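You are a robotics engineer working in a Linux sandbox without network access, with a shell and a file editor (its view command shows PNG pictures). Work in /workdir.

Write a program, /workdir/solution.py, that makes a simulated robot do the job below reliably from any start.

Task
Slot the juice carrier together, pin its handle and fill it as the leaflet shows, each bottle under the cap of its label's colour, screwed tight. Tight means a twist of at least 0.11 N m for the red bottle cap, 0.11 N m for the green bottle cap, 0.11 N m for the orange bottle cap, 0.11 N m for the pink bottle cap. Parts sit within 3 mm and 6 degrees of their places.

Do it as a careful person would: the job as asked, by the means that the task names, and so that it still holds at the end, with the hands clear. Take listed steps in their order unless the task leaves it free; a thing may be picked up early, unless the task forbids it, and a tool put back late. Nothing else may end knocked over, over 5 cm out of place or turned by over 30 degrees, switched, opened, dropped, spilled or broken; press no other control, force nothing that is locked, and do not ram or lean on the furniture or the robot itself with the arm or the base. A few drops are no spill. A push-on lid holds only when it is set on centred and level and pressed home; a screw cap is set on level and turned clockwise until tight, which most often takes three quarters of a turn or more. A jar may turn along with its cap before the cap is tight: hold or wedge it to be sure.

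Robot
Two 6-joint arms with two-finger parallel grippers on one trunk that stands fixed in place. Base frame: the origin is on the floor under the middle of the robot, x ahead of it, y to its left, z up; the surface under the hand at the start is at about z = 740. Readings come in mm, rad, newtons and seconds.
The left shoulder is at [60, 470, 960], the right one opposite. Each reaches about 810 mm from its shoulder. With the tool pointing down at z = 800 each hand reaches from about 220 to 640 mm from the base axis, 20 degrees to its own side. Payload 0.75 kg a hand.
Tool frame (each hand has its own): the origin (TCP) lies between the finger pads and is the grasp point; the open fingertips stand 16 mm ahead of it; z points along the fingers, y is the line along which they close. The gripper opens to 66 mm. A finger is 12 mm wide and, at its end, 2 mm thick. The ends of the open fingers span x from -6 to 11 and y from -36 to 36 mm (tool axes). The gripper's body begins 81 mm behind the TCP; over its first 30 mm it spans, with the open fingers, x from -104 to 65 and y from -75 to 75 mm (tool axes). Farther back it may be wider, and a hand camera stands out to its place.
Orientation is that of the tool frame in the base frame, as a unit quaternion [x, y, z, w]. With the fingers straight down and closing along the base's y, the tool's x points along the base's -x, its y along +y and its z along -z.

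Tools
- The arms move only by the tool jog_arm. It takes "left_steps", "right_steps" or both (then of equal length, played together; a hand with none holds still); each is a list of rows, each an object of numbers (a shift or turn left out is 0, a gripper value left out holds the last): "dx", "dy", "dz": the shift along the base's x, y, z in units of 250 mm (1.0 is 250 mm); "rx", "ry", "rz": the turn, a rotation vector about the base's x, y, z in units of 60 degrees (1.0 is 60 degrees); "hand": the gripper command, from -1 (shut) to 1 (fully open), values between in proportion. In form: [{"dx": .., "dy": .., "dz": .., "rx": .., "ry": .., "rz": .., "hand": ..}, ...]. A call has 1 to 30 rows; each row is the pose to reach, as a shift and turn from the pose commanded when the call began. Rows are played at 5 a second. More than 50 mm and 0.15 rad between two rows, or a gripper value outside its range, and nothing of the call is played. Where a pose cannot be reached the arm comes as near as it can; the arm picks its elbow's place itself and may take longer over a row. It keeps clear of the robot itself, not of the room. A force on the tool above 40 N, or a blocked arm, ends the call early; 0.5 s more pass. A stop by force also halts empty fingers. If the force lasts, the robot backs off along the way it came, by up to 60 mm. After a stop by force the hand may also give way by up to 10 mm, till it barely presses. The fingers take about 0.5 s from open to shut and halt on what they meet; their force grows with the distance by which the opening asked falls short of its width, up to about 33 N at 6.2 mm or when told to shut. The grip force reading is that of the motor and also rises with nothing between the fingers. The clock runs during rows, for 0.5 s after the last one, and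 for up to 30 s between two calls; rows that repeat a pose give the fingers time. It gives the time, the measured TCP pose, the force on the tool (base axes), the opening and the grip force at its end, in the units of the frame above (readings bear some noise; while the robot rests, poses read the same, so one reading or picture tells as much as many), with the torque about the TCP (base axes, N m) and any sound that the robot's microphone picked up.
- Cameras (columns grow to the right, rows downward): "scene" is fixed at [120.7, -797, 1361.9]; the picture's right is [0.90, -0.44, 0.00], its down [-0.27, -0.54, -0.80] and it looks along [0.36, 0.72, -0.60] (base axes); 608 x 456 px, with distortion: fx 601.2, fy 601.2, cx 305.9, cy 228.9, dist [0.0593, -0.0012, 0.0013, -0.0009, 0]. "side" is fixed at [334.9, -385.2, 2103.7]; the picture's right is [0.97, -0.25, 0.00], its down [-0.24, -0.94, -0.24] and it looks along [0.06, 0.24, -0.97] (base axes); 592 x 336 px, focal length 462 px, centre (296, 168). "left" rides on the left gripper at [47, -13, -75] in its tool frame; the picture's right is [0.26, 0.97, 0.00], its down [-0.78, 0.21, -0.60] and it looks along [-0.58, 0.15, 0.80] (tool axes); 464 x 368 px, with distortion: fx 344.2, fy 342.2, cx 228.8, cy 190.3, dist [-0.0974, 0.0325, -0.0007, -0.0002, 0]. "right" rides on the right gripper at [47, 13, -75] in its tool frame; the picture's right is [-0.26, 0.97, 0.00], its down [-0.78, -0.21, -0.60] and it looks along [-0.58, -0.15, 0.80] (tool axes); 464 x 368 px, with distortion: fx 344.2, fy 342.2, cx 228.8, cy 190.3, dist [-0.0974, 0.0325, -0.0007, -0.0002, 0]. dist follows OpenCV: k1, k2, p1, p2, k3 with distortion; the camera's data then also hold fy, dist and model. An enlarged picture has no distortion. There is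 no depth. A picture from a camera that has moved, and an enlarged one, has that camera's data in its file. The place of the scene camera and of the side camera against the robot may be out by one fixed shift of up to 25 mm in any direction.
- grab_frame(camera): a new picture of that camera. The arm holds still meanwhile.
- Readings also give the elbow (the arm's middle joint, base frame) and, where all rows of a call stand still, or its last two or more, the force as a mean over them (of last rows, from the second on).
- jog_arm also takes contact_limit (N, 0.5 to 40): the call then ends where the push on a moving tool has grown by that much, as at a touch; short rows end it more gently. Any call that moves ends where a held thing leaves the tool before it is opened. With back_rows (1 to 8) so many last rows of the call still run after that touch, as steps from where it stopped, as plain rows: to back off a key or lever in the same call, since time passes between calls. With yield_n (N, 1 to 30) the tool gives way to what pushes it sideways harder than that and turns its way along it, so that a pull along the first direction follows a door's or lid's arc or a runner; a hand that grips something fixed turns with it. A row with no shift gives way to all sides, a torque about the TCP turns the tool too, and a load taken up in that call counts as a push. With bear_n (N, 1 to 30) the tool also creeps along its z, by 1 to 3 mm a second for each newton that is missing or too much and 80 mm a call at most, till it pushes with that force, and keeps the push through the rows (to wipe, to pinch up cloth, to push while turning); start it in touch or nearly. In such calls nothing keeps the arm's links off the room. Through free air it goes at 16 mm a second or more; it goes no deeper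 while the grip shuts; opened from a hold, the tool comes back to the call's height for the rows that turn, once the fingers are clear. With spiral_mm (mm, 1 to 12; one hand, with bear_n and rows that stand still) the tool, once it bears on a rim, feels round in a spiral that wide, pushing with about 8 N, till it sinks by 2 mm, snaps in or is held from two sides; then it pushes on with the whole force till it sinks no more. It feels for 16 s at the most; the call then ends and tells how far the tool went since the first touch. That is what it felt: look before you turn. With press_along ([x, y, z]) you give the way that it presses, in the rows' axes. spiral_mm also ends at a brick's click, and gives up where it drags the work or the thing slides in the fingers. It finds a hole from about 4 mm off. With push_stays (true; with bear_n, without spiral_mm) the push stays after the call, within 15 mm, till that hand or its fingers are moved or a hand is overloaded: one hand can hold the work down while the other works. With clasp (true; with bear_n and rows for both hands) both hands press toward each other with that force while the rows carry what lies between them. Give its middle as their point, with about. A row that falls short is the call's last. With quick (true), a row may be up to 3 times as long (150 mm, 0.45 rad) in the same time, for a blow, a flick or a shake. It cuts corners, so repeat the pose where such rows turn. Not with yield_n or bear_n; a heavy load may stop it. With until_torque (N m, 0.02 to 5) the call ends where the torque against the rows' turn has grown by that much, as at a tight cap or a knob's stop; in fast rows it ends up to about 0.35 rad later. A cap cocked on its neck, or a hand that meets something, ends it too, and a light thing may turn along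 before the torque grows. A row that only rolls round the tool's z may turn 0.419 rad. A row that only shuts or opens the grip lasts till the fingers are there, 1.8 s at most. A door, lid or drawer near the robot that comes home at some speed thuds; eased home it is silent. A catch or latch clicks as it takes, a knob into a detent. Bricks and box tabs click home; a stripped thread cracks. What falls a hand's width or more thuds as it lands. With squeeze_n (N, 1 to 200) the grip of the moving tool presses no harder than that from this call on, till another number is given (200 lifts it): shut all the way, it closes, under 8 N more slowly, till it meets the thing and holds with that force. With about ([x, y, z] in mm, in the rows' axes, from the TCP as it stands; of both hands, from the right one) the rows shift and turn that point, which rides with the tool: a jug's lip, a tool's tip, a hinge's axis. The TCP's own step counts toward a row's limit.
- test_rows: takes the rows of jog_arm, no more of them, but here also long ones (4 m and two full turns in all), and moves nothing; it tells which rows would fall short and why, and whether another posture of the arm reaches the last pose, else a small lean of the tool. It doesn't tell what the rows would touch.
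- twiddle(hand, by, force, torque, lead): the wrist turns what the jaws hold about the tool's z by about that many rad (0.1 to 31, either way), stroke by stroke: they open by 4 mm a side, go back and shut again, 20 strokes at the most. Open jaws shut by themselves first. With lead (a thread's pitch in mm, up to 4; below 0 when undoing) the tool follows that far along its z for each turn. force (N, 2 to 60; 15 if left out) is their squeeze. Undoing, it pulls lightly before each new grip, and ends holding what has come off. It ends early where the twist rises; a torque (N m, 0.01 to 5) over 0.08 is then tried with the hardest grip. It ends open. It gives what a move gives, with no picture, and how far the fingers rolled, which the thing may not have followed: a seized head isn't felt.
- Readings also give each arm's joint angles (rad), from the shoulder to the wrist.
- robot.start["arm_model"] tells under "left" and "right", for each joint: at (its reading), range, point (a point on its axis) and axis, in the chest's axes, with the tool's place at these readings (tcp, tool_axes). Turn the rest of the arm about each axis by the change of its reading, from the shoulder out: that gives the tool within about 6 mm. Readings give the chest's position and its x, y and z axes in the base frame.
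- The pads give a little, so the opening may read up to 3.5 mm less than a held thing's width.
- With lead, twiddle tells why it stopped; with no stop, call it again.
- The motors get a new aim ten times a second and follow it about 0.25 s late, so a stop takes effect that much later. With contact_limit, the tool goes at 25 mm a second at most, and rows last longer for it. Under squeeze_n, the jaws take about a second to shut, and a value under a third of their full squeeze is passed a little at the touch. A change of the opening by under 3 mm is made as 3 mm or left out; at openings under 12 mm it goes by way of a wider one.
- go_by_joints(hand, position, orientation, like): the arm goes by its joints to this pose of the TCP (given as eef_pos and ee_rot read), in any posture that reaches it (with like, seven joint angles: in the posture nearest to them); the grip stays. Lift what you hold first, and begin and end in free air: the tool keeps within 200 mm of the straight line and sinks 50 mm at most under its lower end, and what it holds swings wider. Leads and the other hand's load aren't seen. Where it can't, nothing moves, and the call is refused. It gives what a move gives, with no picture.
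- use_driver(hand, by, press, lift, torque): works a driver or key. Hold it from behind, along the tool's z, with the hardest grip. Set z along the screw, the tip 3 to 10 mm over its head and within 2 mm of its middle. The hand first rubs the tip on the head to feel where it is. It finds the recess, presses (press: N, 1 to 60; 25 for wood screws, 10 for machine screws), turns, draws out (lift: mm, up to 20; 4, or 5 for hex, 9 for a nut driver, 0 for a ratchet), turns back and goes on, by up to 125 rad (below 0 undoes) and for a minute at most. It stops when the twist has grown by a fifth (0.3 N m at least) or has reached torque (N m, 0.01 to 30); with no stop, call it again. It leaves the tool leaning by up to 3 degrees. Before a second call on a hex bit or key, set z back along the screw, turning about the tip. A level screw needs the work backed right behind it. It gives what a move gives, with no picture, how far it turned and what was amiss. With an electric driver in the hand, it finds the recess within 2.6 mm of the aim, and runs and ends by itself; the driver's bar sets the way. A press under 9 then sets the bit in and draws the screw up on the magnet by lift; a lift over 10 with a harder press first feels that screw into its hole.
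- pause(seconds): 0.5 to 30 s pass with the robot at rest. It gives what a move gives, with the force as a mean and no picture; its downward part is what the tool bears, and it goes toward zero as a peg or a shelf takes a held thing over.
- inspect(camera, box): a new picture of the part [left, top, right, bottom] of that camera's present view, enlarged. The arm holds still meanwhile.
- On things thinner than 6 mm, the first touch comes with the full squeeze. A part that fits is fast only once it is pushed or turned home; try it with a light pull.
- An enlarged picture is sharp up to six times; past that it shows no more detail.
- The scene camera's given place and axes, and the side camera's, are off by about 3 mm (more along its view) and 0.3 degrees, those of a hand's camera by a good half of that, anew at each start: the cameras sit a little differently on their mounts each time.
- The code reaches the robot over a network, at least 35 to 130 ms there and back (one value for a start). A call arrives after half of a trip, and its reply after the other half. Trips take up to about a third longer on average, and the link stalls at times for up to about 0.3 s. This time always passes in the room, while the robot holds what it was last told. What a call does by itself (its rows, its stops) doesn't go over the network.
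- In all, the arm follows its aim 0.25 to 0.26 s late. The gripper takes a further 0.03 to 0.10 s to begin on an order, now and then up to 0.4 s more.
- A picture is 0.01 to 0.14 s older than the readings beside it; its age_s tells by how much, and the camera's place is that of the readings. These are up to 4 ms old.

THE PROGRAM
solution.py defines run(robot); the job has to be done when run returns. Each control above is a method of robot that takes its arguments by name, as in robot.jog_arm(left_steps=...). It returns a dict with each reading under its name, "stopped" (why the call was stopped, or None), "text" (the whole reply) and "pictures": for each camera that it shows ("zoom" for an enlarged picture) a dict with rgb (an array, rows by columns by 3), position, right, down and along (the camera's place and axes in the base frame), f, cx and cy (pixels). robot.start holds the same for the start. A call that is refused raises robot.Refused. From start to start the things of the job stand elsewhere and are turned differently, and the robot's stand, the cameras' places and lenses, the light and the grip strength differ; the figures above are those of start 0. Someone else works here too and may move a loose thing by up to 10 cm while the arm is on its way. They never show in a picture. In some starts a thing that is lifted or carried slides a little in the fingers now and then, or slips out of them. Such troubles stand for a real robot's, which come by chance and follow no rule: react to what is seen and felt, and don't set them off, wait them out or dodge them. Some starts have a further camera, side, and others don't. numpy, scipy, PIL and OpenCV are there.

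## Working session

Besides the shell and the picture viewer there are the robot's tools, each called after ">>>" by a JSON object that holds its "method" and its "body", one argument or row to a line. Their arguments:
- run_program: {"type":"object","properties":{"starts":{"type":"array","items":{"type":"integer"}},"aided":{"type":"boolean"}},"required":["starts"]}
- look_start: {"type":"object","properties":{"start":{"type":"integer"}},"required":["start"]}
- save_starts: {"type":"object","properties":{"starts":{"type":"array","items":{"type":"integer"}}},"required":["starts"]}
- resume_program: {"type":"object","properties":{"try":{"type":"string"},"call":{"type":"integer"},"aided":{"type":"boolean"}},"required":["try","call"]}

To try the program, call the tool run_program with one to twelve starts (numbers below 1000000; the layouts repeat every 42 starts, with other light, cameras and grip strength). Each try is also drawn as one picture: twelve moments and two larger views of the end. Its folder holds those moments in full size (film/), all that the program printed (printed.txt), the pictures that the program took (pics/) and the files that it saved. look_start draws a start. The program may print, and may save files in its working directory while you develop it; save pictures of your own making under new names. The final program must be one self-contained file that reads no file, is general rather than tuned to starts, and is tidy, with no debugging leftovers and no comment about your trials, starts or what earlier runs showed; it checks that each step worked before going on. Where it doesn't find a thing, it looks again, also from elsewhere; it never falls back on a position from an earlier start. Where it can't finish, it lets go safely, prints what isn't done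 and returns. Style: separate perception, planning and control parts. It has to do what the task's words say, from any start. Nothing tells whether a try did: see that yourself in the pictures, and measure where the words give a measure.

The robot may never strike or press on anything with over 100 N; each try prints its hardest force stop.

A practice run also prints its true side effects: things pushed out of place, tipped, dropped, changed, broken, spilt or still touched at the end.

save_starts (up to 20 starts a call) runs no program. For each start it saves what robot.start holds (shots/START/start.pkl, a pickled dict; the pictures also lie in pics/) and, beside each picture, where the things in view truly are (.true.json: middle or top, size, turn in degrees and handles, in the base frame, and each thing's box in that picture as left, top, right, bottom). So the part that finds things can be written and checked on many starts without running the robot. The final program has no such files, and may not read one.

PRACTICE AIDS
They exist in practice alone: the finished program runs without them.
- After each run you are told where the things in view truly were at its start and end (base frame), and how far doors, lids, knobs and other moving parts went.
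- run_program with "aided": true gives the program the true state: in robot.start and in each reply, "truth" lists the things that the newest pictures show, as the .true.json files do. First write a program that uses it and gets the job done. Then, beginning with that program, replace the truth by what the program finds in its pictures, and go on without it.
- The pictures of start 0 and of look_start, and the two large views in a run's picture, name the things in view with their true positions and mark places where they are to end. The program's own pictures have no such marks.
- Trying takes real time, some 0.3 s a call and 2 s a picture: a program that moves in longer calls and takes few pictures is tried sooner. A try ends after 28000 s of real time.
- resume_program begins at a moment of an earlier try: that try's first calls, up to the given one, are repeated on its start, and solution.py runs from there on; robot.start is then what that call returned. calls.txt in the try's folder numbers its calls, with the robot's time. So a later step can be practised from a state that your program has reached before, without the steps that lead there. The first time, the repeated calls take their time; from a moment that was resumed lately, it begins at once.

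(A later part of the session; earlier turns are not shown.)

```bash
cd /workdir && cat src/f_control.py src/z_dev.py
```

```text
from e_plan import *
# ======================================================================== control


class Trouble(Exception):
    """A step did not work out."""


class OutOfReach(Trouble):
    """A step cannot be done where the carrier stands."""


class Missing(Trouble):
    """A thing is not where it should be."""

    def __init__(self, thing):
        super().__init__(f'the {thing} is not where it should be')
        self.thing = thing


class Link:
    """The robot and its latest readings."""

    def __init__(self, robot):
        self.robot, self.readings = robot, robot.start

    def ask(self, name, **arguments):
        try:
            return getattr(self.robot, name)(**arguments)
        except self.robot.Refused as refusal:
            raise Trouble(f'the robot refused {name}: {refusal}') from None

    def call(self, name, **arguments):
        self.readings = self.ask(name, **arguments)
        return self.readings

    def picture(self, camera, box=None):
        if box is None:
            return self.ask('grab_frame', camera=camera)['pictures'][camera]
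        return self.ask('inspect', camera=camera, box=box)['pictures']['zoom']


class Arm:
    """Moves one arm.  Each joint's command leads its target by what sag and friction take away."""

    SAG = np.array([0, 2.6, 2.2, 11, 8, 0]) * 1e-3              # rad per N m of weight
    PLAY = np.array([1.5, 0, 0, 2.5, 3, 3]) * 1e-3              # rad lost to friction
    PLAY_GAIN = np.array([0, 1.8, 1.7, 2, 2, 0]) * 1e-3         # and more of it per N m of weight
    SOFTNESS = np.array([4, 5.8, 5.8, 24, 13, 40]) * 1e-3       # rad per N m of load
    FINEST = np.array([.6, .7, .8, 1.5, 1.5, 3]) * 1e-3         # smaller moves are left out
    TRIFLE = np.array([2, 4, 4, 0, 0, 0]) * 1e-3                # smaller moves back are left to other joints

    def __init__(self, link, side, calibration):
        self.link, self.side, self.calibration = link, side, calibration
        self.learnt, self.heading, self.bias = np.zeros((2, 6)), np.zeros(6), np.zeros(6)
        self.target = self.aim = self.rest = self.q
        self.sent = NOMINAL[side].tool(self.aim)
        self.in_step = False                # whether the robot's own aim is known exactly
        self.held, self.in_hand, self.opening = None, None, self.width

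    @property
    def chain(self):
        return self.calibration.chains[self.side]

    @property
    def q(self):
        return NOMINAL[self.side].joints_read(self.link.readings, self.side)

    @property
    def T(self):
        return self.chain.tool(self.q)

    @property
    def width(self):
        return self.link.readings[self.side + '_gripper_width']

    @property
    def twist(self):
        """The moment about the tool's z, friction and all."""
        return self.link.readings[self.side + '_moment'] @ self.T[:3, 2]

    @property
    def span(self):
        """The width of what the fingers hold."""
        return span_of(self.held.kind, inv(self.in_hand))

    def holds(self, span):
        """Whether the shut fingers are as far apart as a thing of that width keeps them."""
        return abs(self.width - span + 1) < 3.5

    def lead(self, q):
        weight = self.chain.weight(q)
        learnt = self.learnt.mean(0) + self.heading * (self.learnt[1] - self.learnt[0]) / 2
        return self.bias - self.SAG * weight + self.heading * (self.PLAY + self.PLAY_GAIN * np.abs(weight)) + learnt

    def jump(self, q):
        """Goes through free air by the robot's own planning, after which its aim is known."""
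        aim = q - self.SAG * self.chain.weight(q) + self.learnt.mean(0)
        T = NOMINAL[self.side].tool(aim)
        self.link.call('go_by_joints', hand=self.side, position=T[:3, 3].tolist(),
                       orientation=Rotation.from_matrix(T[:3, :3]).as_quat().tolist(), like=np.insert(q, 2, 0).tolist())
        self.heading, self.bias = np.zeros(6), np.zeros(6)
        self.target, self.aim, self.sent, self.in_step = q, aim, T, True

    def send(self, poses, opening=None, **options):
        """Plays commanded poses; returns why the robot stopped, if it did."""
        path = []
        for A, B in zip([self.sent] + poses, poses):
            count = int(max(gap(A, B) / 48, np.linalg.norm(untwist(inv(A) @ B)[3:]) / .145)) + 1
            path += [between(A, B, (k + 1) / count) for k in range(count)]
        hand = {} if opening is None else {'hand': float(np.clip(opening / 33 - 1, -1, 1))}
        self.opening = self.opening if opening is None else opening
        for first in range(0, len(path), 30):
            rows = [np.r_[(T[:3, 3] - self.sent[:3, 3]) / 250, rotvec(T[:3, :3] @ self.sent[:3, :3].T) / (60 * DEG)]
                    for T in path[first:first + 30]]
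            rows = [dict(zip(('dx', 'dy', 'dz', 'rx', 'ry', 'rz'), row.tolist()), **hand) for row in rows]
            reply = self.link.call('jog_arm', **{self.side + '_steps': rows}, **options)
            self.sent = path[first + len(rows) - 1]
            if reply['stopped']:
                self.target = self.aim = self.q
                self.sent, self.in_step = NOMINAL[self.side].tool(self.aim), False
                self.heading, self.bias = np.zeros(6), .85 * self.SAG * self.chain.weight(self.aim)
            if self.held and opening is None and not self.holds(self.span):
                lost, self.held = self.held, None
                raise Missing(lost)
            if reply['stopped']:
                return reply['stopped']
        return None

    @property
    def focus(self):
        """The point that matters most, against the tool: the fingertips, or the leading end of what they hold."""
        if not self.held:
            return shift(PAD, 0, TIP - 6)
        return self.in_hand @ shift((PIN_HEAD / 2 + PIN_SHAFT) * (self.held.kind == 'pin'), 0, 0)

    def miss(self, T):
        """How far the focus is from where a tool pose would have it."""
        return (self.T @ self.focus - T @ self.focus)[:3, 3]

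    def sparing(self, at, q):
        """Joint angles that do for q without turning a heavy joint back by a trifle, which it does badly."""
        change, frozen = q - at, np.zeros(6, bool)
        for _ in range(3):
            stuck = (change * self.heading < 0) & (np.abs(change) < self.TRIFLE)
            if not stuck.any():
                break
            frozen |= stuck
            J = self.chain.jacobian(q, (self.chain.tool(q) @ self.focus)[:3, 3]) * np.repeat([1, 70], 3)[:, None]
            change = np.zeros(6)
            change[~frozen] = np.linalg.lstsq(J[:, ~frozen], J @ (q - at), rcond=None)[0]
        return at + change

    def follow(self, joints, free=True, push=0.0, exact=False, **options):
        """Goes through joint angles.  In free air the arm learns from where it ends; in touch it may push."""
        if not np.isfinite(joints).all():
            raise Trouble('a pose is out of reach')
        start = at = self.q if free else self.target
        poses = []
        for q, force in zip(joints, np.zeros((len(joints), 3)) + push):
            q = q if exact else self.sparing(at, q)
            moves = np.abs(q - at) > self.FINEST
            at, self.heading = np.where(moves, q, at), np.where(moves, np.sign(q - at), self.heading)
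            self.aim = np.where(moves, q + self.lead(q), self.aim)
            load = self.chain.jacobian(q)[:3].T @ force / 1000
            poses.append(NOMINAL[self.side].tool(self.aim + self.SOFTNESS * load))
        self.target = at
        stopped = self.send(poses, **options)
        if free and not stopped:
            q = self.q
            miss = self.aim - q - self.lead(q)
            share = np.where((q - start) * self.heading > .0015, .7, miss * self.heading > 0)
            self.learnt[(self.heading > 0).astype(int), np.arange(6)] += share * miss
            self.learnt = self.learnt.clip(-.02, .02)
        return stopped

    def travel(self, corners, step):
        """Goes along straight lines in joint space and slows down towards the end."""
        line = [self.q]
        for q in corners:
            line += list(joint_line(self.chain, line[-1], q, step))
        ending = [line[-1] + share * (line[-2] - line[-1]) for share in (.45, .15, 0, 0)]
        return self.follow(line[1:-1] + ending)

    def glide(self, T, step=10.0, free=True, **options):
        """Goes along a straight line to a tool pose."""
        start = self.T if free else self.chain.tool(self.target)
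        count = int(max(gap(start, T), 200 * np.linalg.norm(untwist(inv(start) @ T)[3:])) / step) + 1
        poses = np.array([between(start, T, min(k / count, 1)) for k in range(1, count + 2)])
        return self.follow(self.chain.solve(poses), free, **options)

    def settle(self, T, tolerance=.7, tries=3, across=None, degrees=.9):
        """Corrects the pose till the focus is within a tolerance, or only across a direction."""
        for _ in range(tries):
            miss = self.miss(T) if across is None else np.cross(self.miss(T), across)
            if np.linalg.norm(miss) < tolerance and np.linalg.norm(untwist(inv(T) @ self.T)[3:]) < degrees * DEG:
                break
            self.glide(T)

    def grip(self, opening, squeeze=200):
        return self.send([self.sent] * 3, opening, squeeze_n=squeeze)


class Eyes:
    """Takes pictures and works out where their cameras were and what of the robot they show."""

    def __init__(self, link, arms, calibration):
        self.link, self.arms, self.calibration = link, arms, calibration
        self.wide = {camera: View(picture, camera) for camera, picture in link.readings['pictures'].items()
                     if camera in ('scene', 'side')}

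    def posture(self):
        return {side: (arm.q, arm.width) for side, arm in self.arms.items()}

    def place(self, view):
        view.T = self.calibration.camera_pose(view.camera, view.given, view.joints)
        view.doubt = spread(0, 0) if view.camera in SIDES else spread(1.2, .05)
        view.blockers = []
        for side, (q, width) in view.posture.items():
            chain = self.calibration.chains[side]
            if side == view.camera:
                view.blockers += [finger.moved(chain.tool(q)).grown(1) for finger in fingers(width)]
            else:
                view.blockers += [hull.grown(1.5) for hull in arm_solids(chain, q, width)]
        return view

    def snap(self, camera, box=None):
        view = View(self.link.picture(camera, box), camera, self.arms[camera].q if camera in SIDES else None)
        view.posture = self.posture()
        if camera in self.wide:
            if box is None:
                self.wide[camera] = view
            view.white = self.wide[camera].balance()
        return self.place(view)

    def overview(self):
        return [self.snap(camera) for camera in list(self.wide)]

    def close_ups(self, points, others=(), margin=12.0):
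        """Enlarged pictures of points, from each fixed camera that sees a fair part of them."""
        views = []
        for camera, wide in self.wide.items():
            wide.posture = self.posture()
            if self.place(wide).sees(points, others).mean() > .15:
                pixels = wide.pixels(points)
                low, high = pixels.min(0), pixels.max(0)
                half = (high - low) / 2 + margin * wide.scale(points.mean(0))
                half = wide.size * np.clip((half / wide.size).max(), 1 / 12, .5)
                middle = np.clip((low + high) / 2, half, wide.size - half)
                views.append(self.snap(camera, [int(v) for v in np.r_[middle - half, middle + half]]))
        return views
from h_job import *
import pickle,sys,types,time,io,base64,zlib,traceback
np.set_printoptions(precision=1,suppress=True,linewidth=250)
NOSIDE=0
DEV={'n':0,'k':0,'t':0,'truth':{}}
def fmt(a):
    if isinstance(a,np.ndarray) and a.shape==(6,): return '[%.1f %.1f %.1f | %.1f %.1f %.1f]'%(*a[:3],*(a[3:]/DEG))
    if isinstance(a,(float,np.floating)): return '%.2f'%a
    if isinstance(a,tuple): return '('+' '.join(map(fmt,a))+')'
    return str(a)
def mem():
    import resource
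def note(*a): log(*map(fmt,a))
def log(*a,**k):
    with open('log.txt','a') as f: print(*a,file=f)
def dump(job,tag,views,fits,before,**kw):
    DEV['k']+=1;ims=[]
    note('#%d c%d'%(DEV['k'],DEV['n']),tag,'+'.join(v.camera for v in views),*[x for f,b in zip(fits,before) for x in ('m%.2f/%d'%(f.match,f.count),untwist(inv(b)@f.T),'sd',np.sqrt(np.diag(f.covariance))[:3])],*[x for k,v in kw.items() for x in (k,v)])
    for v in views:
        im=np.ascontiguousarray(v.rgb[:,:,::-1]);im=cv2.resize(im,None,fx=640/im.shape[1],fy=640/im.shape[1],interpolation=cv2.INTER_CUBIC);k=640/v.rgb.shape[1];im=(255*(im/255)**.75).astype(np.uint8)
        for i,f in enumerate(fits):
            m=v.marks(f.shape,f.T,[h.moved(g.T) for g in fits if g is not f for h in g.shape.hulls])
            for u in v.pixels(apply(f.T,m[:,:3])): cv2.circle(im,tuple(np.round((u+.5)*k-.5).astype(int).tolist()),1,[(0,255,0),(255,255,0),(255,0,255)][i%3],-1)
        ims.append(np.pad(im,((0,max(0,510-len(im))),(0,0),(0,0)))[:510])
    cv2.imwrite('d%03d.jpg'%DEV['k'],np.hstack(ims),[1,88])
FRUIT={'red':'pomegranate','green':'apple','orange':'orange juice','pink':'raspberry'}
def spy_cap(job,arm,tag):
    if not DEV['truth']: return
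    if 'rim' in tag or 'nudged' in tag: return
    if 'view' not in tag: job.link.picture('scene')
    tr=lambda name: ([v for k,v in DEV['truth'].items() if name in k]+[None])[0]
    c,b,f=tr(DEV['colour']+' bottle cap'),tr(FRUIT[DEV['colour']]),tr('floor');C=flat(*f['centre'][:2],f['yaw']*DEG)
    o=apply(inv(C),b['centre'])[:2];o=np.abs(o)-26
    note('  TRUE',tag,'| off',o,'byaw',b['yaw'],b['tilt'],*(('cap z',c['centre'][2],c['tilt'],'yaw',c['yaw'],'rel',wrap(c['yaw']-b['yaw'],360)) if c else ()))
def audit(job):
    if not DEV['truth']: return
    job.link.picture('side' if 'side' in DEV['cams'] else 'scene');L=DEV['last'];f=DEV['truth']['carrier floor']
    F=flat(*f['centre'][:2],f['yaw']*DEG)
    if job.scene and abs(yaw_of(inv(F)@job.scene.carrier.T))>2: F=F@spin(Z*np.pi)
    P={'cross board':[(T,21) for T in CROSS_PLACES],'side board':[(T,25) for T in SIDE_PLACES],'handle board':[(HANDLE_PLACE,69)],'locking pin':[(T@shift(13.5,0,0),0) for T in PIN_PLACES]}
    out=[]
    for t in L:
        ps=P.get(t['name']) or [(CELLS[c],47.75) for c in CELLS if FRUIT[c] in t['name']] or [(CELLS[c],CAP_DOWN+7.5) for c in CELLS if t['name']==c+' bottle cap']
        if not ps: continue
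        o=min((apply(inv(F),t['centre'])-T[:3,3]-Z*z for T,z in ps),key=np.linalg.norm)
        if np.linalg.norm(o)<25: out.append('%s%s %s y%d t%s'%('!!'*int(np.linalg.norm(o)>3),t['name'][:9],o,0 if 'bottle' in t['name'] else wrap(t['yaw']-f['yaw'],90),t['tilt']))
    log('AUDIT',' | '.join(out))
class Spy:
    def __init__(s,r): s.r=r;s.start=r.start;s.Refused=r.Refused
    def __getattr__(s,name):
        def call(**kw):
            DEV['n']+=1;r=getattr(s.r,name)(**kw);DEV['t']=r.get('time_s',DEV['t'])
            if name not in('grab_frame','inspect'):
                extra=[l for l in r['text'].split('\n') if l and not l.startswith(('left_','right_','chest','time_s','left joints','right joints','stops so'))]
                if extra or r['stopped']: log('   !c%d'%DEV['n'],name,r['stopped'],extra)
            for t in r.get('truth') or []: DEV['truth'][t['name']]=t
            if r.get('truth'): DEV['last']=r['truth']
            return r
        return call
class Pk(pickle.Pickler):
    def persistent_id(s,o):
        if isinstance(o,type) and globals().get(o.__name__) is o: return ('g',o.__name__)
        if isinstance(o,Spy): return ('r',)
        for k,v in SHAPES.items():
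            if o is v: return ('s',k)
    def reducer_override(s,o):
        if type(o).__name__ in('View',):
            d=dict(o.__dict__,_directions=None,_hsv=None,_colours={},image=None,blockers=[]);return object.__new__,(type(o),),d
        return NotImplemented
class Un(pickle.Unpickler):
    def persistent_load(s,p): return globals()[p[1]] if p[0]=='g' else SHAPES[p[1]] if p[0]=='s' else DEV['spy']
def save(job,k):
    r=job.link.readings;job.link.readings={a:b for a,b in r.items() if a not in('pictures','arm_model')}
    f=io.BytesIO();Pk(f).dump((job,k,DEV['n'],DEV['k']));open('ck%02d.bin'%k,'wb').write(zlib.compress(f.getvalue()));job.link.readings=r
def restore(b,spy=None):
    DEV['spy']=spy;r=Un(io.BytesIO(zlib.decompress(b))).load();job=r[0];job.__dict__.setdefault('tours',2)
    for a in job.arms.values(): a.__dict__.setdefault('opening',a.width)
    for t in job.scene.things if job.scene else []: t.__dict__.setdefault('home',t.T);t.__dict__.setdefault('bound_for',None)
    return r
def run(robot):
    spy=Spy(robot);first=0;DEV['cams']=['side','scene'] if CHECKPOINT else list(robot.start['pictures'])
    if not CHECKPOINT and NOSIDE and int(abs(robot.start['left_eef_pos'][0])*10)%NOSIDE==0:
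        spy.start=dict(robot.start,pictures={k:v for k,v in robot.start['pictures'].items() if k!='side'});log('NO SIDE CAMERA');print('side camera ignored')
    if CHECKPOINT: job,first,DEV['n'],DEV['k']=restore(base64.b64decode(CHECKPOINT),spy);job.scene.__dict__.setdefault('right',-420)
    else: job=Job(spy)
    t0=time.time()
    if 'experiment' in globals(): return experiment(job)
    for k,(description,step,*arguments) in enumerate(job.steps()):
        if k<first: continue
        if k>=LAST: break
        if k>first: save(job,k)
        log('== step',k,description,'call',DEV['n'],'t',DEV['t'],'real %.0f'%(time.time()-t0),mem(),flush=True)
        try: job.carry_out(step,*arguments)
        except Exception as e:
            log(traceback.format_exc());print('FAILED',description,traceback.format_exc().split('\n')[-2]);save(job,99)
            if not isinstance(e,Trouble) or step not in(job.tighten_cap,job.centre_bottle,job.check_pins,job.check_bottles): break
        if k in(11,28,31):
            try: audit(job)
            except Exception: log(traceback.format_exc())
    else: k+=1
    save(job,k if k==LAST or k==len(job.steps()) else 98);print('== end call',DEV['n'],'t',DEV['t'],'real %.0f'%(time.time()-t0),mem())
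```

```bash
cd /workdir && sed -n 1,280p src/g_skills.py
```

```text
from f_control import *
# ======================================================================== skills

IN_HAND_DOUBT = {'cross': spread([2, .4, 2], [1.2, 2.5, .7]), 'side': spread([2, .4, 2], [1.2, 2.5, .7]),
                 'handle': spread([2, .4, 2], [1, 2, .7]), 'pin': spread([1.5, .4, 1.2], [1, 1.5, 1]),
                 'bottle': spread([1.5, .4, 2], [1.2, 3, 0]), 'cap': spread([1.5, .4, 1.5], [2, 3, 0])}
FLOOR_DOUBT = spread([3, 3, 1.2], [.2, .2, 2])
# How things may sit in the carrier: the twists to try, and the doubt that is then left.
SEATS = {'board': ([0, 0, steps(14, 2) + 8, 0, steps(.09, .03), 0], spread(2, 2)),
         'pin': ([steps(12, 1.5), 0, 0, steps(.3, .1), 0, 0], spread([2, .3, .3], [8, 1, .7])),
         'bottle': ([steps(4, 2), steps(4, 2), 0, 0, 0, 0], spread([2, 2, .7], 0)),
         'cap': ([steps(8, 2), steps(8, 2), steps(4, 2), 0, 0, 0], spread([2.5, 2.5, 1.5], [2, 2, 0])),
         'upright': ([steps(8, 2), steps(8, 2), 0, 0, 0, 0], spread([2.5, 2.5, .3], 0))}
RUN_DOWN = 600 * DEG    # the turn that takes a cap down its thread with some to spare
TIGHT = .11             # N m that a cap has to take
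WRING = .28             # N m at which a stroke is ended
SQUASH = .7             # how far a pressed cap and the fingertips give


class Worker:
    """Both arms and the cameras at work on a scene."""

    def __init__(self, robot):
        self.link, self.calibration = Link(robot), Calibration()
        self.arms = {side: Arm(self.link, side, self.calibration) for side in SIDES}
        self.eyes = Eyes(self.link, self.arms, self.calibration)
        self.scene = None
        self.busy = None            # the arm that is over the table

    @property
    def chains(self):
        return self.calibration.chains

    def busy_with(self, thing):
        """The arm that holds a thing, if any."""
        return next((arm for arm in self.arms.values() if arm.held is thing), None)

    def obstacles(self, arm):
        if self.scene:
            return self.scene.solids([arm.held])
        leaflet = SHAPES['leaflet'].hulls[0].corners * [1, 3, 1]
        return [block((150, 900), (-700, 700), (TABLE, TABLE + 145), 50), Hull.round(apply(flat(575, 0), leaflet), 50)]

    # -------------------------------------------------------------------- travel

    def go(self, arm, q):
        """Takes an arm to joint angles by a clear way, once the other one is at rest."""
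        if self.busy not in (None, arm):
            self.retire()
        parts = gripper(arm.width) + ([h.moved(arm.in_hand) for h in arm.held.shape.hulls] if arm.held else [])
        if not np.isfinite(q).all():
            raise Trouble('a pose is out of reach')
        corners = plan_route(arm.chain, arm.q, q, parts, self.obstacles(arm), arm.rest)
        if corners is None:
            raise Trouble('there is no clear way for the hand')
        self.busy = arm
        stopped = corners and arm.travel(corners, 28 if arm.held else 42)
        if stopped:
            raise Trouble(f'the {arm.side} arm was stopped on its way: {stopped}')
        self.resume(arm)

    def hover(self, arm, T, opening):
        """Takes the open hand to a pose."""
        if self.busy not in (None, arm):
            self.retire()
        near = self.busy and clearance(gripper(max(opening, arm.width)), arm.T, self.obstacles(arm)) < 4
        if not near:
            arm.grip(opening)
        self.go(arm, arm.chain.solve(T))
        if near:
            arm.grip(opening)

    def retire(self):
        """Folds the arm that is over the table back to its rest."""
        if self.busy:
            self.go(self.busy, self.busy.rest)
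            self.busy = None

    def draw_back(self, arm, distance=APPROACH):
        """Pulls the empty hand back along its fingers, as far as the arm's reach allows."""
        start = arm.chain.tool(arm.target)
        for back, up in ((distance, 0), (distance * .7, 0), (distance * .3, distance * .5), (0, distance * .6)):
            T = shift(Z * up) @ start @ shift(0, 0, -back)
            if np.isfinite(arm.chain.solve(T)).all():
                arm.glide(between(start, T, .3), 4, free=False)
                arm.glide(T, 12, free=False)
                break
        self.resume(arm)

    def resume(self, arm):
        """Gets an arm that has been stopped back in step with the robot's aim, once it is in free air."""
        if not arm.in_step and not arm.held and clearance(gripper(arm.width), arm.T, self.obstacles(arm)) > 8:
            arm.jump(arm.q)
            note('resumed', DEV['t'], arm.miss(arm.chain.tool(arm.target)))  #dbg

    # -------------------------------------------------------------------- looking closely

    def views_of(self, arm, points, but=(), margin=12):
        return [self.eyes.snap(arm.side)] + self.eyes.close_ups(points, self.scene.screens(but), margin)

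    def sight(self, arm, thing):
        """Looks at a thing from where the hand is; gives its pose as this arm sees it, or None."""
        others = self.scene.screens([thing])
        views = self.views_of(arm, thing.points(), [thing])
        fit = locate(views, thing, others)
        colour = colour_at(views, thing, fit.T, others) if thing.loose else 1
        dump(self, f'sight {thing}', views, [fit], [thing.T], colour=colour)  #dbg
        return fit.T if fit.match > MATCH[thing.kind] and colour > .3 else None

    def sight_load(self, arm, host, goal):
        """Looks at the held thing and the host that it is to go into; gives the host's pose as this arm sees it."""
        thing, carrier = arm.held, host and self.scene.carrier
        T = arm.T @ arm.in_hand
        views = self.views_of(arm, np.vstack([thing.points(T), thing.points(goal)]), [thing, host])
        others = self.scene.screens([thing, carrier])

        def fitted(T, at):
            fits = [Fit(thing.shape, T, IN_HAND_DOUBT[thing.kind])]
            if carrier:
                fits.append(Fit(carrier.shape, at, spread([2.5, 2.5, 1.2], [.3, .3, 1.2])))
            align(views, fits, others, 4)
            return fits

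        fits = fitted(T, carrier and carrier.T)
        if fits[0].match < .88 or carrier and fits[1].match < MATCH['floor'] + .15:
            pads = apply(inv(arm.in_hand), [PAD, 0, TIP - 6])
            slid = seek(views, thing.shape, T, [steps(8, 2), 0, steps(10, 2), 0, steps(.3, .04), 0],
                        self.scene.screens([thing]), pads)
            again = fitted(slid, carrier and locate(views, carrier, others + thing.hulls(slid)).T)
            note('again', *[f.match for f in fits + again], untwist(inv(T) @ again[0].T))  #dbg
            fits = [b if b.match > a.match + .06 else a for a, b in zip(fits, again)]
        dump(self, f'load {thing}', views, fits, [T] + ([carrier.T] if host else []))  #dbg
        if fits[0].match < .4:
            raise Trouble(f'the {thing} is not where it was in the hand')
        arm.in_hand = inv(arm.T) @ fits[0].T
        if not host:
            return None
        if fits[1].match < MATCH['floor'] - .05:
            raise Missing(carrier)
        seen = fits[1].T @ inv(carrier.T) @ host.T
        self.scene.move_carrier(levelled(carrier, fits[1].T))
        if host is not carrier:
            fits[1] = Fit(host.shape, seen, spread([1.5, 1.5, 1], [.6, .6, 0]))
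            align(views, fits, self.scene.screens([thing, host]), 3)
            dump(self, f'host {host}', views, fits[1:], [seen])  #dbg
            seen = fits[1].T if fits[1].count > 25 and fits[1].match > MATCH[host.kind] else seen
            host.T = levelled(host, seen)
        return seen

    def seating(self, arm, thing, upright=False):
        """Looks how a thing sits in the carrier, or only where it stands if it is known to be upright.

        Gives the carrier's pose as this arm sees it, and the thing's pose against the carrier.
        """
        carrier = self.scene.carrier
        views = self.views_of(arm, thing.points(), [thing], 60 if upright else 12)
        others = self.scene.screens([thing, carrier])
        base = locate(views, carrier, others + thing.hulls())
        if base.match < MATCH['floor'] - .05:
            dump(self, f'no carrier {thing}', views, [base], [carrier.T])  #dbg
            raise Missing(carrier)
        axes, doubt = SEATS['upright' if upright else 'board' if thing.kind in BOARDS else thing.kind]
        if upright:
            base = Fit(SHAPES['empty'], flat(*base.T[:2, 3], yaw_of(base.T), base.T[2, 3]), FLOOR_DOUBT)

        def fitted(T):
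            pair = [Fit(thing.shape, T, doubt), copy.copy(base)]
            align(views, pair, others, 2.5)
            return pair

        expected = base.T @ (thing.bound_for if thing.kind in BOARDS else inv(carrier.T) @ thing.T)
        sought = seek(views, thing.shape, expected, axes, others + [h.moved(base.T) for h in carrier.shape.hulls])
        fit, base = max(map(fitted, [sought, expected][:1 + (thing.kind in BOARDS)]), key=lambda pair: pair[0].match)
        dump(self, f'seat {thing}', views, [fit, base], [thing.T, carrier.T])  #dbg
        self.scene.move_carrier(levelled(carrier, base.T))
        if fit.match < MATCH[thing.kind] - .1 or thing.kind == 'cap' and not shows_top(views, thing, fit.T, others):
            raise Missing(thing)
        T = carrier.T @ inv(base.T) @ fit.T
        thing.T = levelled(thing, T) if upright else T
        return base.T, inv(base.T) @ fit.T

    # -------------------------------------------------------------------- taking and putting

    def close_in(self, arm, T):
        """Brings the open fingers down their own axis to a pose."""
        for back in (28, 16, 8, 3, 0):
            there = T @ shift(0, 0, -back)
            arm.glide(there, 6 if back > 10 else 3)
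            if back == 16:
                arm.settle(there, 1.0, 2, T[:3, 2])
            if (there[:3, 3] - arm.T[:3, 3]) @ T[:3, 2] > (9 if back > 16 else 5):
                arm.glide(T @ shift(0, 0, -APPROACH), free=False)
                raise Trouble('the fingers met something on their way in')
        arm.settle(T, .9, 2)
        note('close_in miss', arm.miss(T) @ T[:3, :3])  #dbg

    def take(self, thing, plan):
        """Picks a thing up; False if it is no longer where it was."""
        arm = self.arms[plan.side]

        def tool(T, lean):
            return T @ plan.likeness @ leant(thing.kind, plan.grip, lean)

        self.hover(arm, tool(thing.T, plan.lean) @ shift(0, 0, -APPROACH), plan.opening)
        seen = self.sight(arm, thing)
        if seen is None:
            return False
        thing.T = resting(thing, seen)
        self.close_in(arm, tool(seen, plan.lean))
        if plan.lean.any() and thing.kind in BOARDS:
            arm.glide(tool(seen, plan.lean / 4), 5, opening=10)
        arm.grip(0)
        note('width', arm.width)  #dbg
        off = untwist(plan.grip @ inv(arm.T) @ seen @ plan.likeness)
        thing.T = thing.T @ plan.likeness
        if not arm.holds(span_of(thing.kind, plan.grip)):
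            raise Missing(thing)
        closing = np.abs(plan.grip[:3, 1])
        arm.held, arm.in_hand = thing, inv(plan.grip) @ twist(off * np.r_[1 - closing, closing])
        start = arm.chain.tool(arm.target)
        arm.glide(shift(Z * 12) @ start, 3, free=False)
        arm.glide(shift(Z * 25) @ start, 7)
        return True

    def advance(self, arm, way, mouth, stop, circle=0.0):
        """Moves the held thing along its way till it is there or held up; gives the distance that is left.

        It may go in circles through the mouth, so as to find it.
        """
        outward = unit(way(1)[:3, 3] - way(0)[:3, 3])

        def left():
            return arm.miss(way(0)) @ outward

        distance = left()
        while distance > stop and left() - distance < 4:
            if circle and distance < mouth + 2.5:
                side = unit(np.cross(outward, Z if abs(outward[2]) < .7 else X))
                turns = [circle * min(1, k / 3, (22 - k) / 3) * rot(outward * k * .9) @ side for k in range(1, 23)]
                tools = [shift(off) @ way(d) for off, d in zip(turns, np.linspace(mouth, mouth - 5, len(turns)))]
                arm.follow(arm.chain.solve(np.array(tools)), False, exact=True)
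                distance, circle = mouth - 5, 0
            else:
                distance = max(distance - (3 if distance > mouth - 6 else 5), stop)
                arm.glide(way(distance), 2, free=distance > mouth + 1.5)
            if distance > mouth - 6 or distance <= stop or left() - distance > 2: note('   adv', distance, left(), arm.miss(way(left())))  #dbg
        return left()

    def press(self, arm, force):
        """Pushes down with a force that grows and eases off again."""
        for share in (.5, 1, 0):
            arm.follow([arm.target] * 2, False, -Z * force * share)

    def put(self, plan, berth, host):
        """Brings the held thing into its berth, which rides with a host or else is on the table."""
        arm = self.arms[plan.side]
        thing = arm.held
        place = inv(host.T) @ plan.goal if host else None
        goal = plan.goal

        def way(distance):
            return goal @ berth.offset(distance) @ plan.turn @ inv(arm.in_hand)

        def look():
            nonlocal goal
            seen = self.sight_load(arm, host, goal)
            goal = seen @ place if host else goal

        def enter(attempt):
            if host or attempt:
                arm.glide(way(berth.mouth + 6), 5)
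                look()
            arm.glide(way(berth.mouth + 4), 4)
            arm.settle(way(berth.mouth + 4), .7, 3, unit(way(1)[:3, 3] - way(0)[:3, 3]))
            pinning = host and thing.kind == 'pin'
            circle = min(attempt + pinning, 2) * 1.3 if host else 0
            left = self.advance(arm, way, berth.mouth, plan.short, circle)
            if pinning:
                look()
                left = -(inv(goal) @ arm.T @ arm.in_hand)[0, 3] - PIN_CAUGHT
```

```bash
cd /workdir && sed -n 281,530p src/g_skills.py
```

```text
                note('pin off', (inv(goal) @ arm.T @ arm.in_hand)[:3, 3])  #dbg
            if left > plan.short + 4.5:
                arm.glide(way(berth.mouth + 8), 4, free=False)
            return left <= plan.short + 4.5

        self.go(arm, arm.chain.solve(way(berth.distances[-1])))
        try:
            look()
            if not any(enter(attempt) for attempt in range(5)):
                raise Trouble(f'the {thing} does not go in')
        except Trouble:
            if arm.held:
                arm.glide(way(berth.distances[-1]), 4, free=False)
            raise
        if not plan.short and thing.kind != 'pin':
            self.press(arm, 4)
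        thing.T = goal @ plan.turn if host else levelled(thing, arm.T @ arm.in_hand)

    def put_back(self, arm):
        """Returns the held thing to where it was taken from."""
        home = arm.held.T @ inv(arm.in_hand)
        self.go(arm, arm.chain.solve(shift(Z * 25) @ home))
        arm.settle(shift(Z * 20) @ home)
        self.advance(arm, lambda height: shift(Z * height) @ home, 14, 0)
        self.let_go(arm)

    def let_go(self, arm):
        arm.grip(arm.span + 6)
        arm.held = None
        self.draw_back(arm)

    def get_clear(self, keep=False):
        """Brings the working hand out of whatever it was at; what it holds, it keeps or puts back."""
        arm = self.busy
        if arm and arm.held and not keep:
            self.put_back(arm)
        elif arm and not arm.held:
            if arm.width > arm.opening + 1.5:
                arm.grip(arm.width + 7)
            if clearance(gripper(arm.width), arm.T, self.obstacles(arm)) < 15:
                self.draw_back(arm)
        self.retire()

    # -------------------------------------------------------------------- pushing, squeezing, turning

    def tap(self, arm, path):
        """Presses a board down with the shut fingertips."""
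        self.hover(arm, path[0], 0)
        arm.glide(path[1], 6)
        self.advance(arm, lambda distance: shift(0, 0, distance) @ path[2], 3, -12)
        self.press(arm, 8)
        arm.glide(path[0], 6, free=False)

    def squeeze(self, arm, pin, place, choice, above):
        """Pushes a pin home between the fingers, the far one on the back of the fork.

        The fingertips keep above the pin's axis, so as to let its end out; gives how far above they had best be.
        """
        def tool(span, height):
            return carrier @ squeezing(place, choice, FORK_Y - span / 2, height)

        carrier = self.scene.carrier.T
        self.hover(arm, tool(59, APPROACH), 66)
        carrier, at = self.seating(arm, pin)
        span = FORK_Y - at[1, 3] + PIN_HEAD / 2
        note('span', span)  #dbg
        through = PIN_HEAD + PIN_SHAFT
        if span > through + 3:
            self.close_in(arm, tool(span, -2))
            arm.glide(tool(through, -2), 2, free=False, opening=through - 5, squeeze_n=30)
            arm.grip(through - 5, 30)
            note('squeezed', arm.width)  #dbg
            arm.grip(arm.width + 9)
        else:
            arm.grip(through + 9)
            self.close_in(arm, tool(through - 4, above))
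        for _ in range(2):
            arm.glide(tool(through - 4, above), 3)
            arm.settle(tool(through - 4, above), .8, 2)
            arm.grip(PIN_SPAN - 7, 30)
            excess = arm.width - PIN_SPAN
            note('squeezed', arm.width, above, arm.miss(tool(through - 4, above)))  #dbg
            arm.grip(through + 7)
            above += 1.2 * np.sign(excess) * (abs(excess) > 1.6)
            if excess < 1.6:
                break
        self.draw_back(arm)
        pin.T = self.scene.carrier.T @ place @ rolled(place, PIN_ROLL)
        return above

    def roll(self, arm, pin, place, path):
        """Takes a pin by its head, rolls it square and moves it right home; the path is given against the carrier."""
        self.hover(arm, self.scene.carrier.T @ path[0], 24)
        carrier, at = self.seating(arm, pin)
        grip = inv(place @ rolled(place, PIN_ROLL)) @ path[2]
        off = untwist(inv(place) @ at)
        roll = np.clip(off[3] * np.sign(place[0, 3]), 8 * DEG, 28 * DEG)
        note('roll', off)  #dbg
        self.close_in(arm, carrier @ place @ shift(np.clip(off[0], -4, 0), 0, 0) @ rolled(place, roll) @ grip)
        arm.grip(0)
        note('width', arm.width)  #dbg
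        arm.glide(carrier @ place @ grip, 8, free=False)
        arm.grip(20)
        self.draw_back(arm)
        pin.T = self.scene.carrier.T @ place

    def swing(self, arm, axis, grip, start, end, step=7 * DEG, **options):
        """Carries a grip round an upright axis from one yaw to another."""
        yaws = np.linspace(start, end, int(abs(end - start) / step) + 2)
        tools = np.array([flat(*axis[:2], yaw, axis[2]) @ grip for yaw in np.r_[yaws, end]])
        return arm.follow(arm.chain.solve(tools), **options)

    def grip_cap(self, arm):
        arm.grip(0)
        if not arm.holds(THICKNESS['cap']):
            raise Trouble('the fingers missed the cap')

    def run_down(self, arm, plan, axis, turn):
        """Turns a cap by its rim, stroke by stroke, pressing the bottle on its floor."""
        start, end, lowest = plan.start, plan.start - plan.sweep, axis[2] - 3.5
        self.close_in(arm, flat(*axis[:2], (start + end) / 2, axis[2]) @ plan.rim)
        for stroke in range(round(turn / plan.sweep)):
            self.swing(arm, axis, plan.rim, end if stroke else (start + end) / 2, start)
            self.grip_cap(arm)
            self.swing(arm, axis, plan.rim, start, end, free=False, push=-Z * 9)
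            arm.follow([arm.target] * 2, False)
            arm.grip(RIM_OPENING)
            axis = np.r_[axis[:2], max(axis[2] - THREAD * plan.sweep, lowest)]
            spy_cap(self, arm, f'rim {stroke}')  #dbg
        self.swing(arm, axis, plan.rim, end, (start + end) / 2)
        self.draw_back(arm)

    def nudge(self, arm, plan, axis, goal):
        """Lifts a bottle a little by its cap, which is at an axis, and sets it down with its foot at a goal."""
        tool = flat(*axis[:2], plan.start - plan.sweep / 2, axis[2]) @ plan.rim
        self.close_in(arm, tool)
        self.grip_cap(arm)
        foot = axis - Z * CAP_DOWN
        arm.in_hand = shift(apply(inv(arm.T), foot) * [1, 0, 1])
        arm.held = Thing('cap', shift(foot))
        there = pose(tool[:3, :3], np.r_[goal[:2], foot[2]]) @ inv(arm.in_hand)
        try:
            arm.glide(shift(Z * 10) @ tool, 3, free=False)
            arm.glide(shift(Z * 10) @ there, 3)
            arm.glide(shift(Z * 2) @ there, 2)
            arm.settle(shift(Z * 2) @ there, .7, 2, Z)
            arm.settle(shift(Z * 2) @ there, 1.1, 4, Z, 3)
            note('nudge miss', arm.miss(shift(Z * 2) @ there), 'by', goal[:2] - axis[:2])  #dbg
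        except Missing:
            raise Trouble('the bottle slipped out of the fingers') from None
        finally:
            arm.held = None
            arm.grip(RIM_OPENING)
        self.draw_back(arm)
        spy_cap(self, arm, 'nudged')  #dbg

    def wring(self, arm, plan, grip, axis, push):
        """One stroke with the fingertips pressed on a cap's top, which pins the bottle to its floor.

        Gives the height of the cap, the twist (N m) that the wrist met, and how far the hand was drawn back.
        """
        sweep = min(plan.sweep, 36 * DEG)
        start = plan.start - (plan.sweep - sweep) / 2

        def tool(yaw, up=0):
            return flat(*axis[:2], yaw, axis[2] + up) @ grip

        arm.glide(tool(start + 5 * DEG, 7), 12)
        arm.glide(tool(start, 4), 4)
        arm.settle(tool(start, 4), .8, 2, Z)
        idle = arm.twist
        arm.glide(tool(start), 2, free=False)
        if arm.follow([arm.target] * 7, False, np.outer([.2, .4, .6, .8, .9, 1, 1], push)):
            return self.draw_back(arm, 30)
        height = axis[2] + arm.miss(tool(start))[2]
        stopped = self.swing(arm, axis, grip, start, start - sweep, 3 * DEG, free=False, push=push, exact=True,
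                             until_torque=WRING)
        met = WRING if stopped and 'torque' in stopped else idle - arm.twist
        yaw = yaw_of(arm.T @ inv(grip))
        drawn = -arm.miss(tool(yaw)) @ rot(Z * yaw)[:, 0]
        note('   wring', height, idle, met, stopped and stopped[:50], 'drawn', drawn, arm.miss(tool(yaw)), np.array(self.link.readings[arm.side + '_ft_force']))  #dbg
        arm.glide(tool(yaw, 7), 2.5, free=False)
        return height, met, drawn

    def tighten(self, arm, plan, bottle, cap, towards):
        """Wrings a cap till it sinks no more and resists.

        A hand that is drawn back or forth bears more on one fingertip, and is rocked so as to even that out.
        """
        arm.grip(TOP_OPENING)
        force, rock, level, heights, twists = 18.0, .8 * DEG, None, [], []
        for _ in range(14):
            seen = self.sight(arm, cap)
            if seen is None:
                raise Trouble(f'the {cap} is not to be seen on its bottle')
            cap.T[:2, 3] = bottle.T[:2, 3] = seen[:2, 3]
            level = level or seen[2, 3]
            result = self.wring(arm, plan, rocked(plan.top, rock), np.r_[seen[:2, 3], level], (.2 * towards - Z) * force)
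            spy_cap(self, arm, f'top {force} {level:.1f} rock {rock / DEG:.1f}')  #dbg
            if result is None:
                force -= .7
                continue
            height, met, drawn = result
            heights.append(height)
            twists.append(met)
            level += np.clip(height + SQUASH - level, -1.5, 1.5)
            rock = np.clip(rock + np.clip(.2 * drawn, -1.2, 1.2) * DEG, -3 * DEG, 4 * DEG)
            steady = len(heights) > 3 and np.mean(heights[-4:-2]) - np.mean(heights[-2:]) < .3
            if steady and np.sort(twists[-8:])[-2] > TIGHT + (.05 if len(twists) < 8 else 0):
                return self.draw_back(arm, 30)
        raise Trouble(f'the {cap} does not get tight')

    def drag(self, plan):
        """Slides the carrier over the table, with its weight eased; False if it is not where it should be."""
        arm, carrier = self.arms[plan.side], self.scene.carrier
        self.hover(arm, carrier.T @ plan.grip @ shift(0, 0, -APPROACH), plan.opening)
        seen = self.sight(arm, carrier)
        if seen is None:
            return False
        self.close_in(arm, seen @ plan.grip)
        arm.grip(0)
        note('width', arm.width)  #dbg
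        hold = inv(levelled(carrier, seen)) @ arm.T

        def reached():
            return levelled(carrier, arm.T @ inv(hold))

        site = aim = plan.sites[-1]
        eased = shift(2 * Z)
        stopped = arm.follow(arm.chain.solve(eased @ np.concatenate([plan.sites, [site]]) @ hold), False)
        for _ in range(2):
            note('drag', stopped, untwist(inv(site @ hold) @ arm.T))  #dbg
            aim = aim @ inv(reached()) @ site
            if stopped or alike(reached(), site, 3, 2) or not alike(aim, site, 20, 10) \
                    or not np.isfinite(arm.chain.solve(eased @ aim @ hold)).all():
                break
            stopped = arm.glide(eased @ aim @ hold, 4, free=False)
        arm.glide(reached() @ hold, 3, free=False)
        self.press(arm, 4)
        note('dragged', stopped, untwist(inv(site @ hold) @ arm.T))  #dbg
        self.scene.move_carrier(reached())
        arm.grip(plan.opening)
        self.draw_back(arm)
        seen = self.sight(arm, carrier)
        if seen is not None:
            self.scene.move_carrier(levelled(carrier, seen))
        return seen is not None
```

```bash
cd /workdir && sed -n 1,250p src/h_job.py
```

```text
from g_skills import *
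# ======================================================================== the job

SURVEY = {'left': [(470, 330, .1, .25, 430), (590, 120, .45, .35, 450), (420, 20, .75, .2, 430), (270, 150, .9, 0, 400)],
          'right': [(400, 430, 0, .2, 430), (610, 320, .2, .35, 450), (560, 100, .5, .3, 450), (390, 60, .8, .15, 430),
                    (270, 220, .8, 0, 400)]}
STOCK = [(kind, colour) for kind in ROUND for colour in CELLS] + [('pin', None)] * 2
ATTEMPTS = 5


class Job(Worker):
    """The steps of the leaflet, each one checked."""

    def __init__(self, robot):
        super().__init__(robot)
        self.tours = 0

    def steps(self):
        """What is to be done, in order: (description, method, arguments)."""
        steps = [('finding the things', self.survey), ('bringing the floor within reach', self.prepare)]
        for k, (kind, place) in enumerate(BOARD_PLACES):
            steps.append((f'slotting in board {k + 1} ({kind})', self.fit_board, kind, place))
        for k, place in enumerate(PIN_PLACES):
            steps.append((f'bringing the hole for pin {k + 1} within reach', self.prepare))
            steps.append((f'pushing pin {k + 1} home', self.fit_pin, place))
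        steps.append(('bringing the cells within reach', self.prepare))
        steps += [(f'standing the {colour} bottle in its cell', self.fit_bottle, colour) for colour in CELLS]
        for colour in CELLS:
            steps += [(f'screwing the {colour} cap on', self.fit_cap, colour),
                      (f'tightening the {colour} cap', self.tighten_cap, colour)]
        steps += [(f'centring the {colour} bottle', self.centre_bottle, colour) for colour in CELLS]
        steps += [('setting the pins right', self.check_pins), ('checking the bottles', self.check_bottles)]
        return steps + [('taking the hands away', self.retire)]

    def carry_out(self, step, *arguments):
        """Does a step, setting things right and beginning anew as long as it goes wrong."""
        trouble = None
        for attempt in range(ATTEMPTS):
            try:
                if trouble:
                    self.recover(trouble, attempt)
                return step(*arguments)
            except Trouble as error:
                note('TROUBLE', attempt, repr(error), DEV['n'], traceback.extract_tb(error.__traceback__)[-2][2:3], traceback.extract_tb(error.__traceback__)[-1][2:3])  #dbg
                trouble = error
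        raise trouble

    def recover(self, trouble, attempt):
        held = self.busy and self.busy.held
        self.get_clear(keep=held and held.kind in BOARDS and attempt % 3)
        if self.scene:
            self.relocate(self.scene.carrier)
            if isinstance(trouble, Missing) and trouble.thing is not self.scene.carrier:
                self.reclaim(trouble.thing)
            if isinstance(trouble, OutOfReach):
                self.get_clear()
                self.prepare(leave=True)

    def give_up(self):
        """Sets down what is in the hand and takes the hands away, as far as that can be done."""
        for _ in range(3):
            try:
                return self.get_clear()
            except Trouble as trouble:
                print(f'Could not get clear: {trouble}.')

    # -------------------------------------------------------------------- getting to know the scene

    def sight_floor(self, views):
        """Adds what some views show of the bare floor to the calibration; gives how many of them agree."""
        count = len(self.calibration.sightings)
        for view in views:
            fit = fit_floor(self.eyes.place(view), flat(*self.calibration.place))
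            note('calib', view.camera, fit and fit.match)  #dbg
            if fit:
                self.calibration.add(view, fit)
        misses = self.calibration.solve()[count:]
        note('misses', misses, self.calibration.place)  #dbg
        return np.sum(misses < 3)

    def calibrate(self, arm):
        """Looks at the floor from many sides, and reads those pictures again once the arm's errors are known."""
        views = []
        for view in self.tour(arm, plan_calibration(arm.chain, np.r_[self.calibration.place[:2], TABLE + DECK], 8)):
            self.sight_floor([view])
            views.append(view)
        for _ in range(4):
            self.calibration.forget(arm.side)
            agreeing = self.sight_floor(views)
            if agreeing == len(views):
                break
        if agreeing < 5:
            raise Trouble(f'the {arm.side} hand could not be calibrated')
        return views

    def tour(self, arm, postures):
        """Pictures from the hand's camera at each of the postures, the nearest one first."""
        postures = [q for q in postures if np.isfinite(q).all()]
        while postures:
            self.go(arm, postures.pop(np.argmin([np.abs(q - arm.q).max() for q in postures])))
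            yield self.eyes.snap(arm.side)

    def survey_postures(self, arm):
        """Postures that between them show all of the table, from other sides each time."""
        s, swerve = SIDES[arm.side], (0, .4, -.4, .2, -.2)[self.tours // 2 % 5]
        self.tours += 1
        return [arm.chain.solve(arm.chain.looking_at(np.array([x, -s * y, TABLE + 10]), (azimuth + swerve) * s,
                                                     tilt + abs(swerve) / 4, distance))
                for x, y, azimuth, tilt, distance in SURVEY[arm.side]]

    def survey(self):
        """Calibrates arms and cameras on the carrier's floor and finds all things."""
        self.calibration.reset()
        eyes = [view.given[:3, 3] for view in self.eyes.wide.values()]
        for arm in self.arms.values():
            arm.rest = plan_rest(arm.chain, eyes)
            arm.jump(arm.rest)
        views = self.eyes.overview()
        for arm in self.arms.values():
            views += self.tour(arm, self.survey_postures(arm))
        floor = find_floor(views)
        if floor is None:
            raise Trouble('the floor of the carrier is not to be seen')
        self.calibration.place = np.r_[floor[:2, 3], yaw_of(floor)]
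        closer = self.calibrate(self.arms['right']) + self.calibrate(self.arms['left'])
        self.retire()
        self.sight_floor(self.eyes.close_ups(apply(flat(*self.calibration.place), SHAPES['floor'].corners), margin=35))
        views = [self.eyes.place(view) for view in views if self.calibration.count(view.camera)]
        closer = [self.eyes.place(view) for view in closer]
        try:
            self.scene = self.take_stock(views, closer)
        except Trouble:
            for arm in self.arms.values():
                views += self.tour(arm, self.survey_postures(arm))
            self.scene = self.take_stock(views, closer)
        self.eyes.wide = {camera: view for camera, view in self.eyes.wide.items() if self.calibration.count(camera)}

    def take_stock(self, views, closer):
        things = [Thing('floor', flat(*self.calibration.place))]
        rack = find_rack(views + closer, solids(things))
        if not rack:
            raise Trouble('the rack of boards is not to be seen')
        things += rack
        things += filter(None, [find_leaflet(views, solids(things))])
        views = views + closer
        for kind, colour in STOCK:
            thing, sure = find_loose(views, kind, colour, solids(things))
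            note('found', thing, sure, thing and thing.T[:2, 3])  #dbg
            if sure < .3:
                raise Trouble(f'a {kind} is not to be seen')
            things.append(thing)
        label = label_side(views, things[0].T, solids(things))
        note('label', label)  #dbg
        if label < 0:
            things[0].T = things[0].T @ spin(Z * np.pi)
        front, left = find_table(views, things)
        things += find_strangers(views, things) + [Thing('stand', flat(0, 0))]
        dump(self, 'stock', views[:2], [Fit(t.shape, t.T, spread(0, 0)) for t in things], [])  #dbg
        return Scene(things, front, left)

    def searches(self, point):
        """More and more pictures of the table round a point, and at last of all of it, each with its area."""
        self.retire()
        point, others = np.r_[point[:2], TABLE + 10], self.obstacles(self.arms['right'])
        area, points = around(shift(point), 130), point + np.vstack([ring(r, 0) for r in (50, 110)])
        yield self.eyes.overview() + self.eyes.close_ups(points, margin=30), area
        sights = []
        for arm in sorted(self.arms.values(), key=lambda arm: np.linalg.norm(arm.chain.shoulder - point)) * 2:
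            T = plan_view(arm.chain, point, points, 110, others, sights)
            if T is not None:
                self.go(arm, arm.chain.solve(T))
                sights.append(unit(point - (T @ arm.chain.mount)[:3, 3]))
                yield [self.eyes.snap(arm.side)], area
        for arm in self.arms.values():
            yield list(self.tour(arm, self.survey_postures(arm))), WORK_AREA

    def relocate(self, thing):
        """Looks for a thing that is not where it was."""
        others, views = self.scene.screens([thing] + self.scene.cargo * (thing is self.scene.carrier)), []
        for more, area in self.searches(thing.T[:3, 3]):
            views += more
            if thing.loose:
                found, sure = find_loose(views, thing.kind, thing.colour, others, self.scene.on_table(area))
                T = found.T if sure > .42 else None
            else:
                fit = locate(views, thing, others, (4.5, 16, 120) if thing is self.scene.carrier else (4.5, 16))
                T, sure = resting(thing, fit.T) if fit.match > MATCH[thing.kind] else None, fit.match
            dump(self, f'relocate {thing}', more[:3], [] if T is None else [Fit(thing.shape, T, spread(0, 0))], [thing.T], sure=sure)  #dbg
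            if T is not None:
                self.scene.move(thing, T)
                return
        raise Trouble(f'the {thing} is nowhere to be seen')

    def reclaim(self, thing):
        """Looks on the table for a thing that has gone missing; failing that it may be where it was bound for."""
        self.scene.unload(thing)
        thing.T = thing.home
        try:
            self.relocate(thing)
        except Trouble:
            if thing.bound_for is None:
                raise
            thing.T = self.scene.carrier.T @ thing.bound_for
            self.scene.load(thing)

    def refresh(self):
        """Makes sure by the fixed cameras that the loose things still stand where they stood."""
        views = self.eyes.overview()
        for thing in self.scene.loose([arm.held for arm in self.arms.values()]):
            others = self.scene.screens([thing])
            clear = [view for view in views if view.sees(thing.points(), others).mean() > .85]
            if clear and colour_at(clear, thing, thing.T, others) < .15:
                note('moved?', thing, [v.camera for v in clear])  #dbg
                self.relocate(thing)

    # -------------------------------------------------------------------- moving things

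    def park(self, thing, takers=tuple(SIDES), keep_out=None, sweeps=(), grip=None, depth=0):
        """Sets a loose thing aside, where one of the takers can fetch it."""
        def berth():
            found = plan_parking(self.scene, self.chains, thing, takers, keep_out, sweeps, grip)
            if not found:
                raise OutOfReach(f'there is no room to set the {thing} down')
            return found

        keep_out = keep_out or Thing('carrier', self.scene.carrier.T).hulls()
        self.let_go(self.transfer(thing, berth, None, keep_out, depth + 1))

    def make_way(self, sweeps, but, keep_out=None, depth=0):
        """Sets aside one loose thing that is in the hand's way; tells whether there was any."""
        blockers = in_the_way(sweeps, self.scene.loose(but))
        if blockers:
            keep_out = keep_out or Thing('carrier', self.scene.carrier.T).hulls()
            self.park(blockers[0], keep_out=keep_out, sweeps=sweeps, depth=depth)
        return bool(blockers)

    def transfer(self, thing, berth_of, host, keep_out=None, depth=0):
        """Brings a thing to its berth, clearing the way or changing hands if need be; gives the arm that holds it."""
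        arm = self.busy_with(thing)
        if arm:
            berth = berth_of()
            plan = plan_transfer(self.scene, {arm.side: arm.chain}, thing, berth, inv(arm.in_hand))
            if plan:
                self.put(plan, berth, host)
                return arm
            self.put_back(arm)
        for _ in range(7):
            berth = berth_of()
            plan = plan_transfer(self.scene, self.chains, thing, berth)
            note('plan', thing, plan and (plan.side, plan.cost, lean_of(plan.grip @ DOWN) / DEG, plan.opening, plan.short, in_the_way(plan.sweeps, self.scene.loose([thing]))))  #dbg
```

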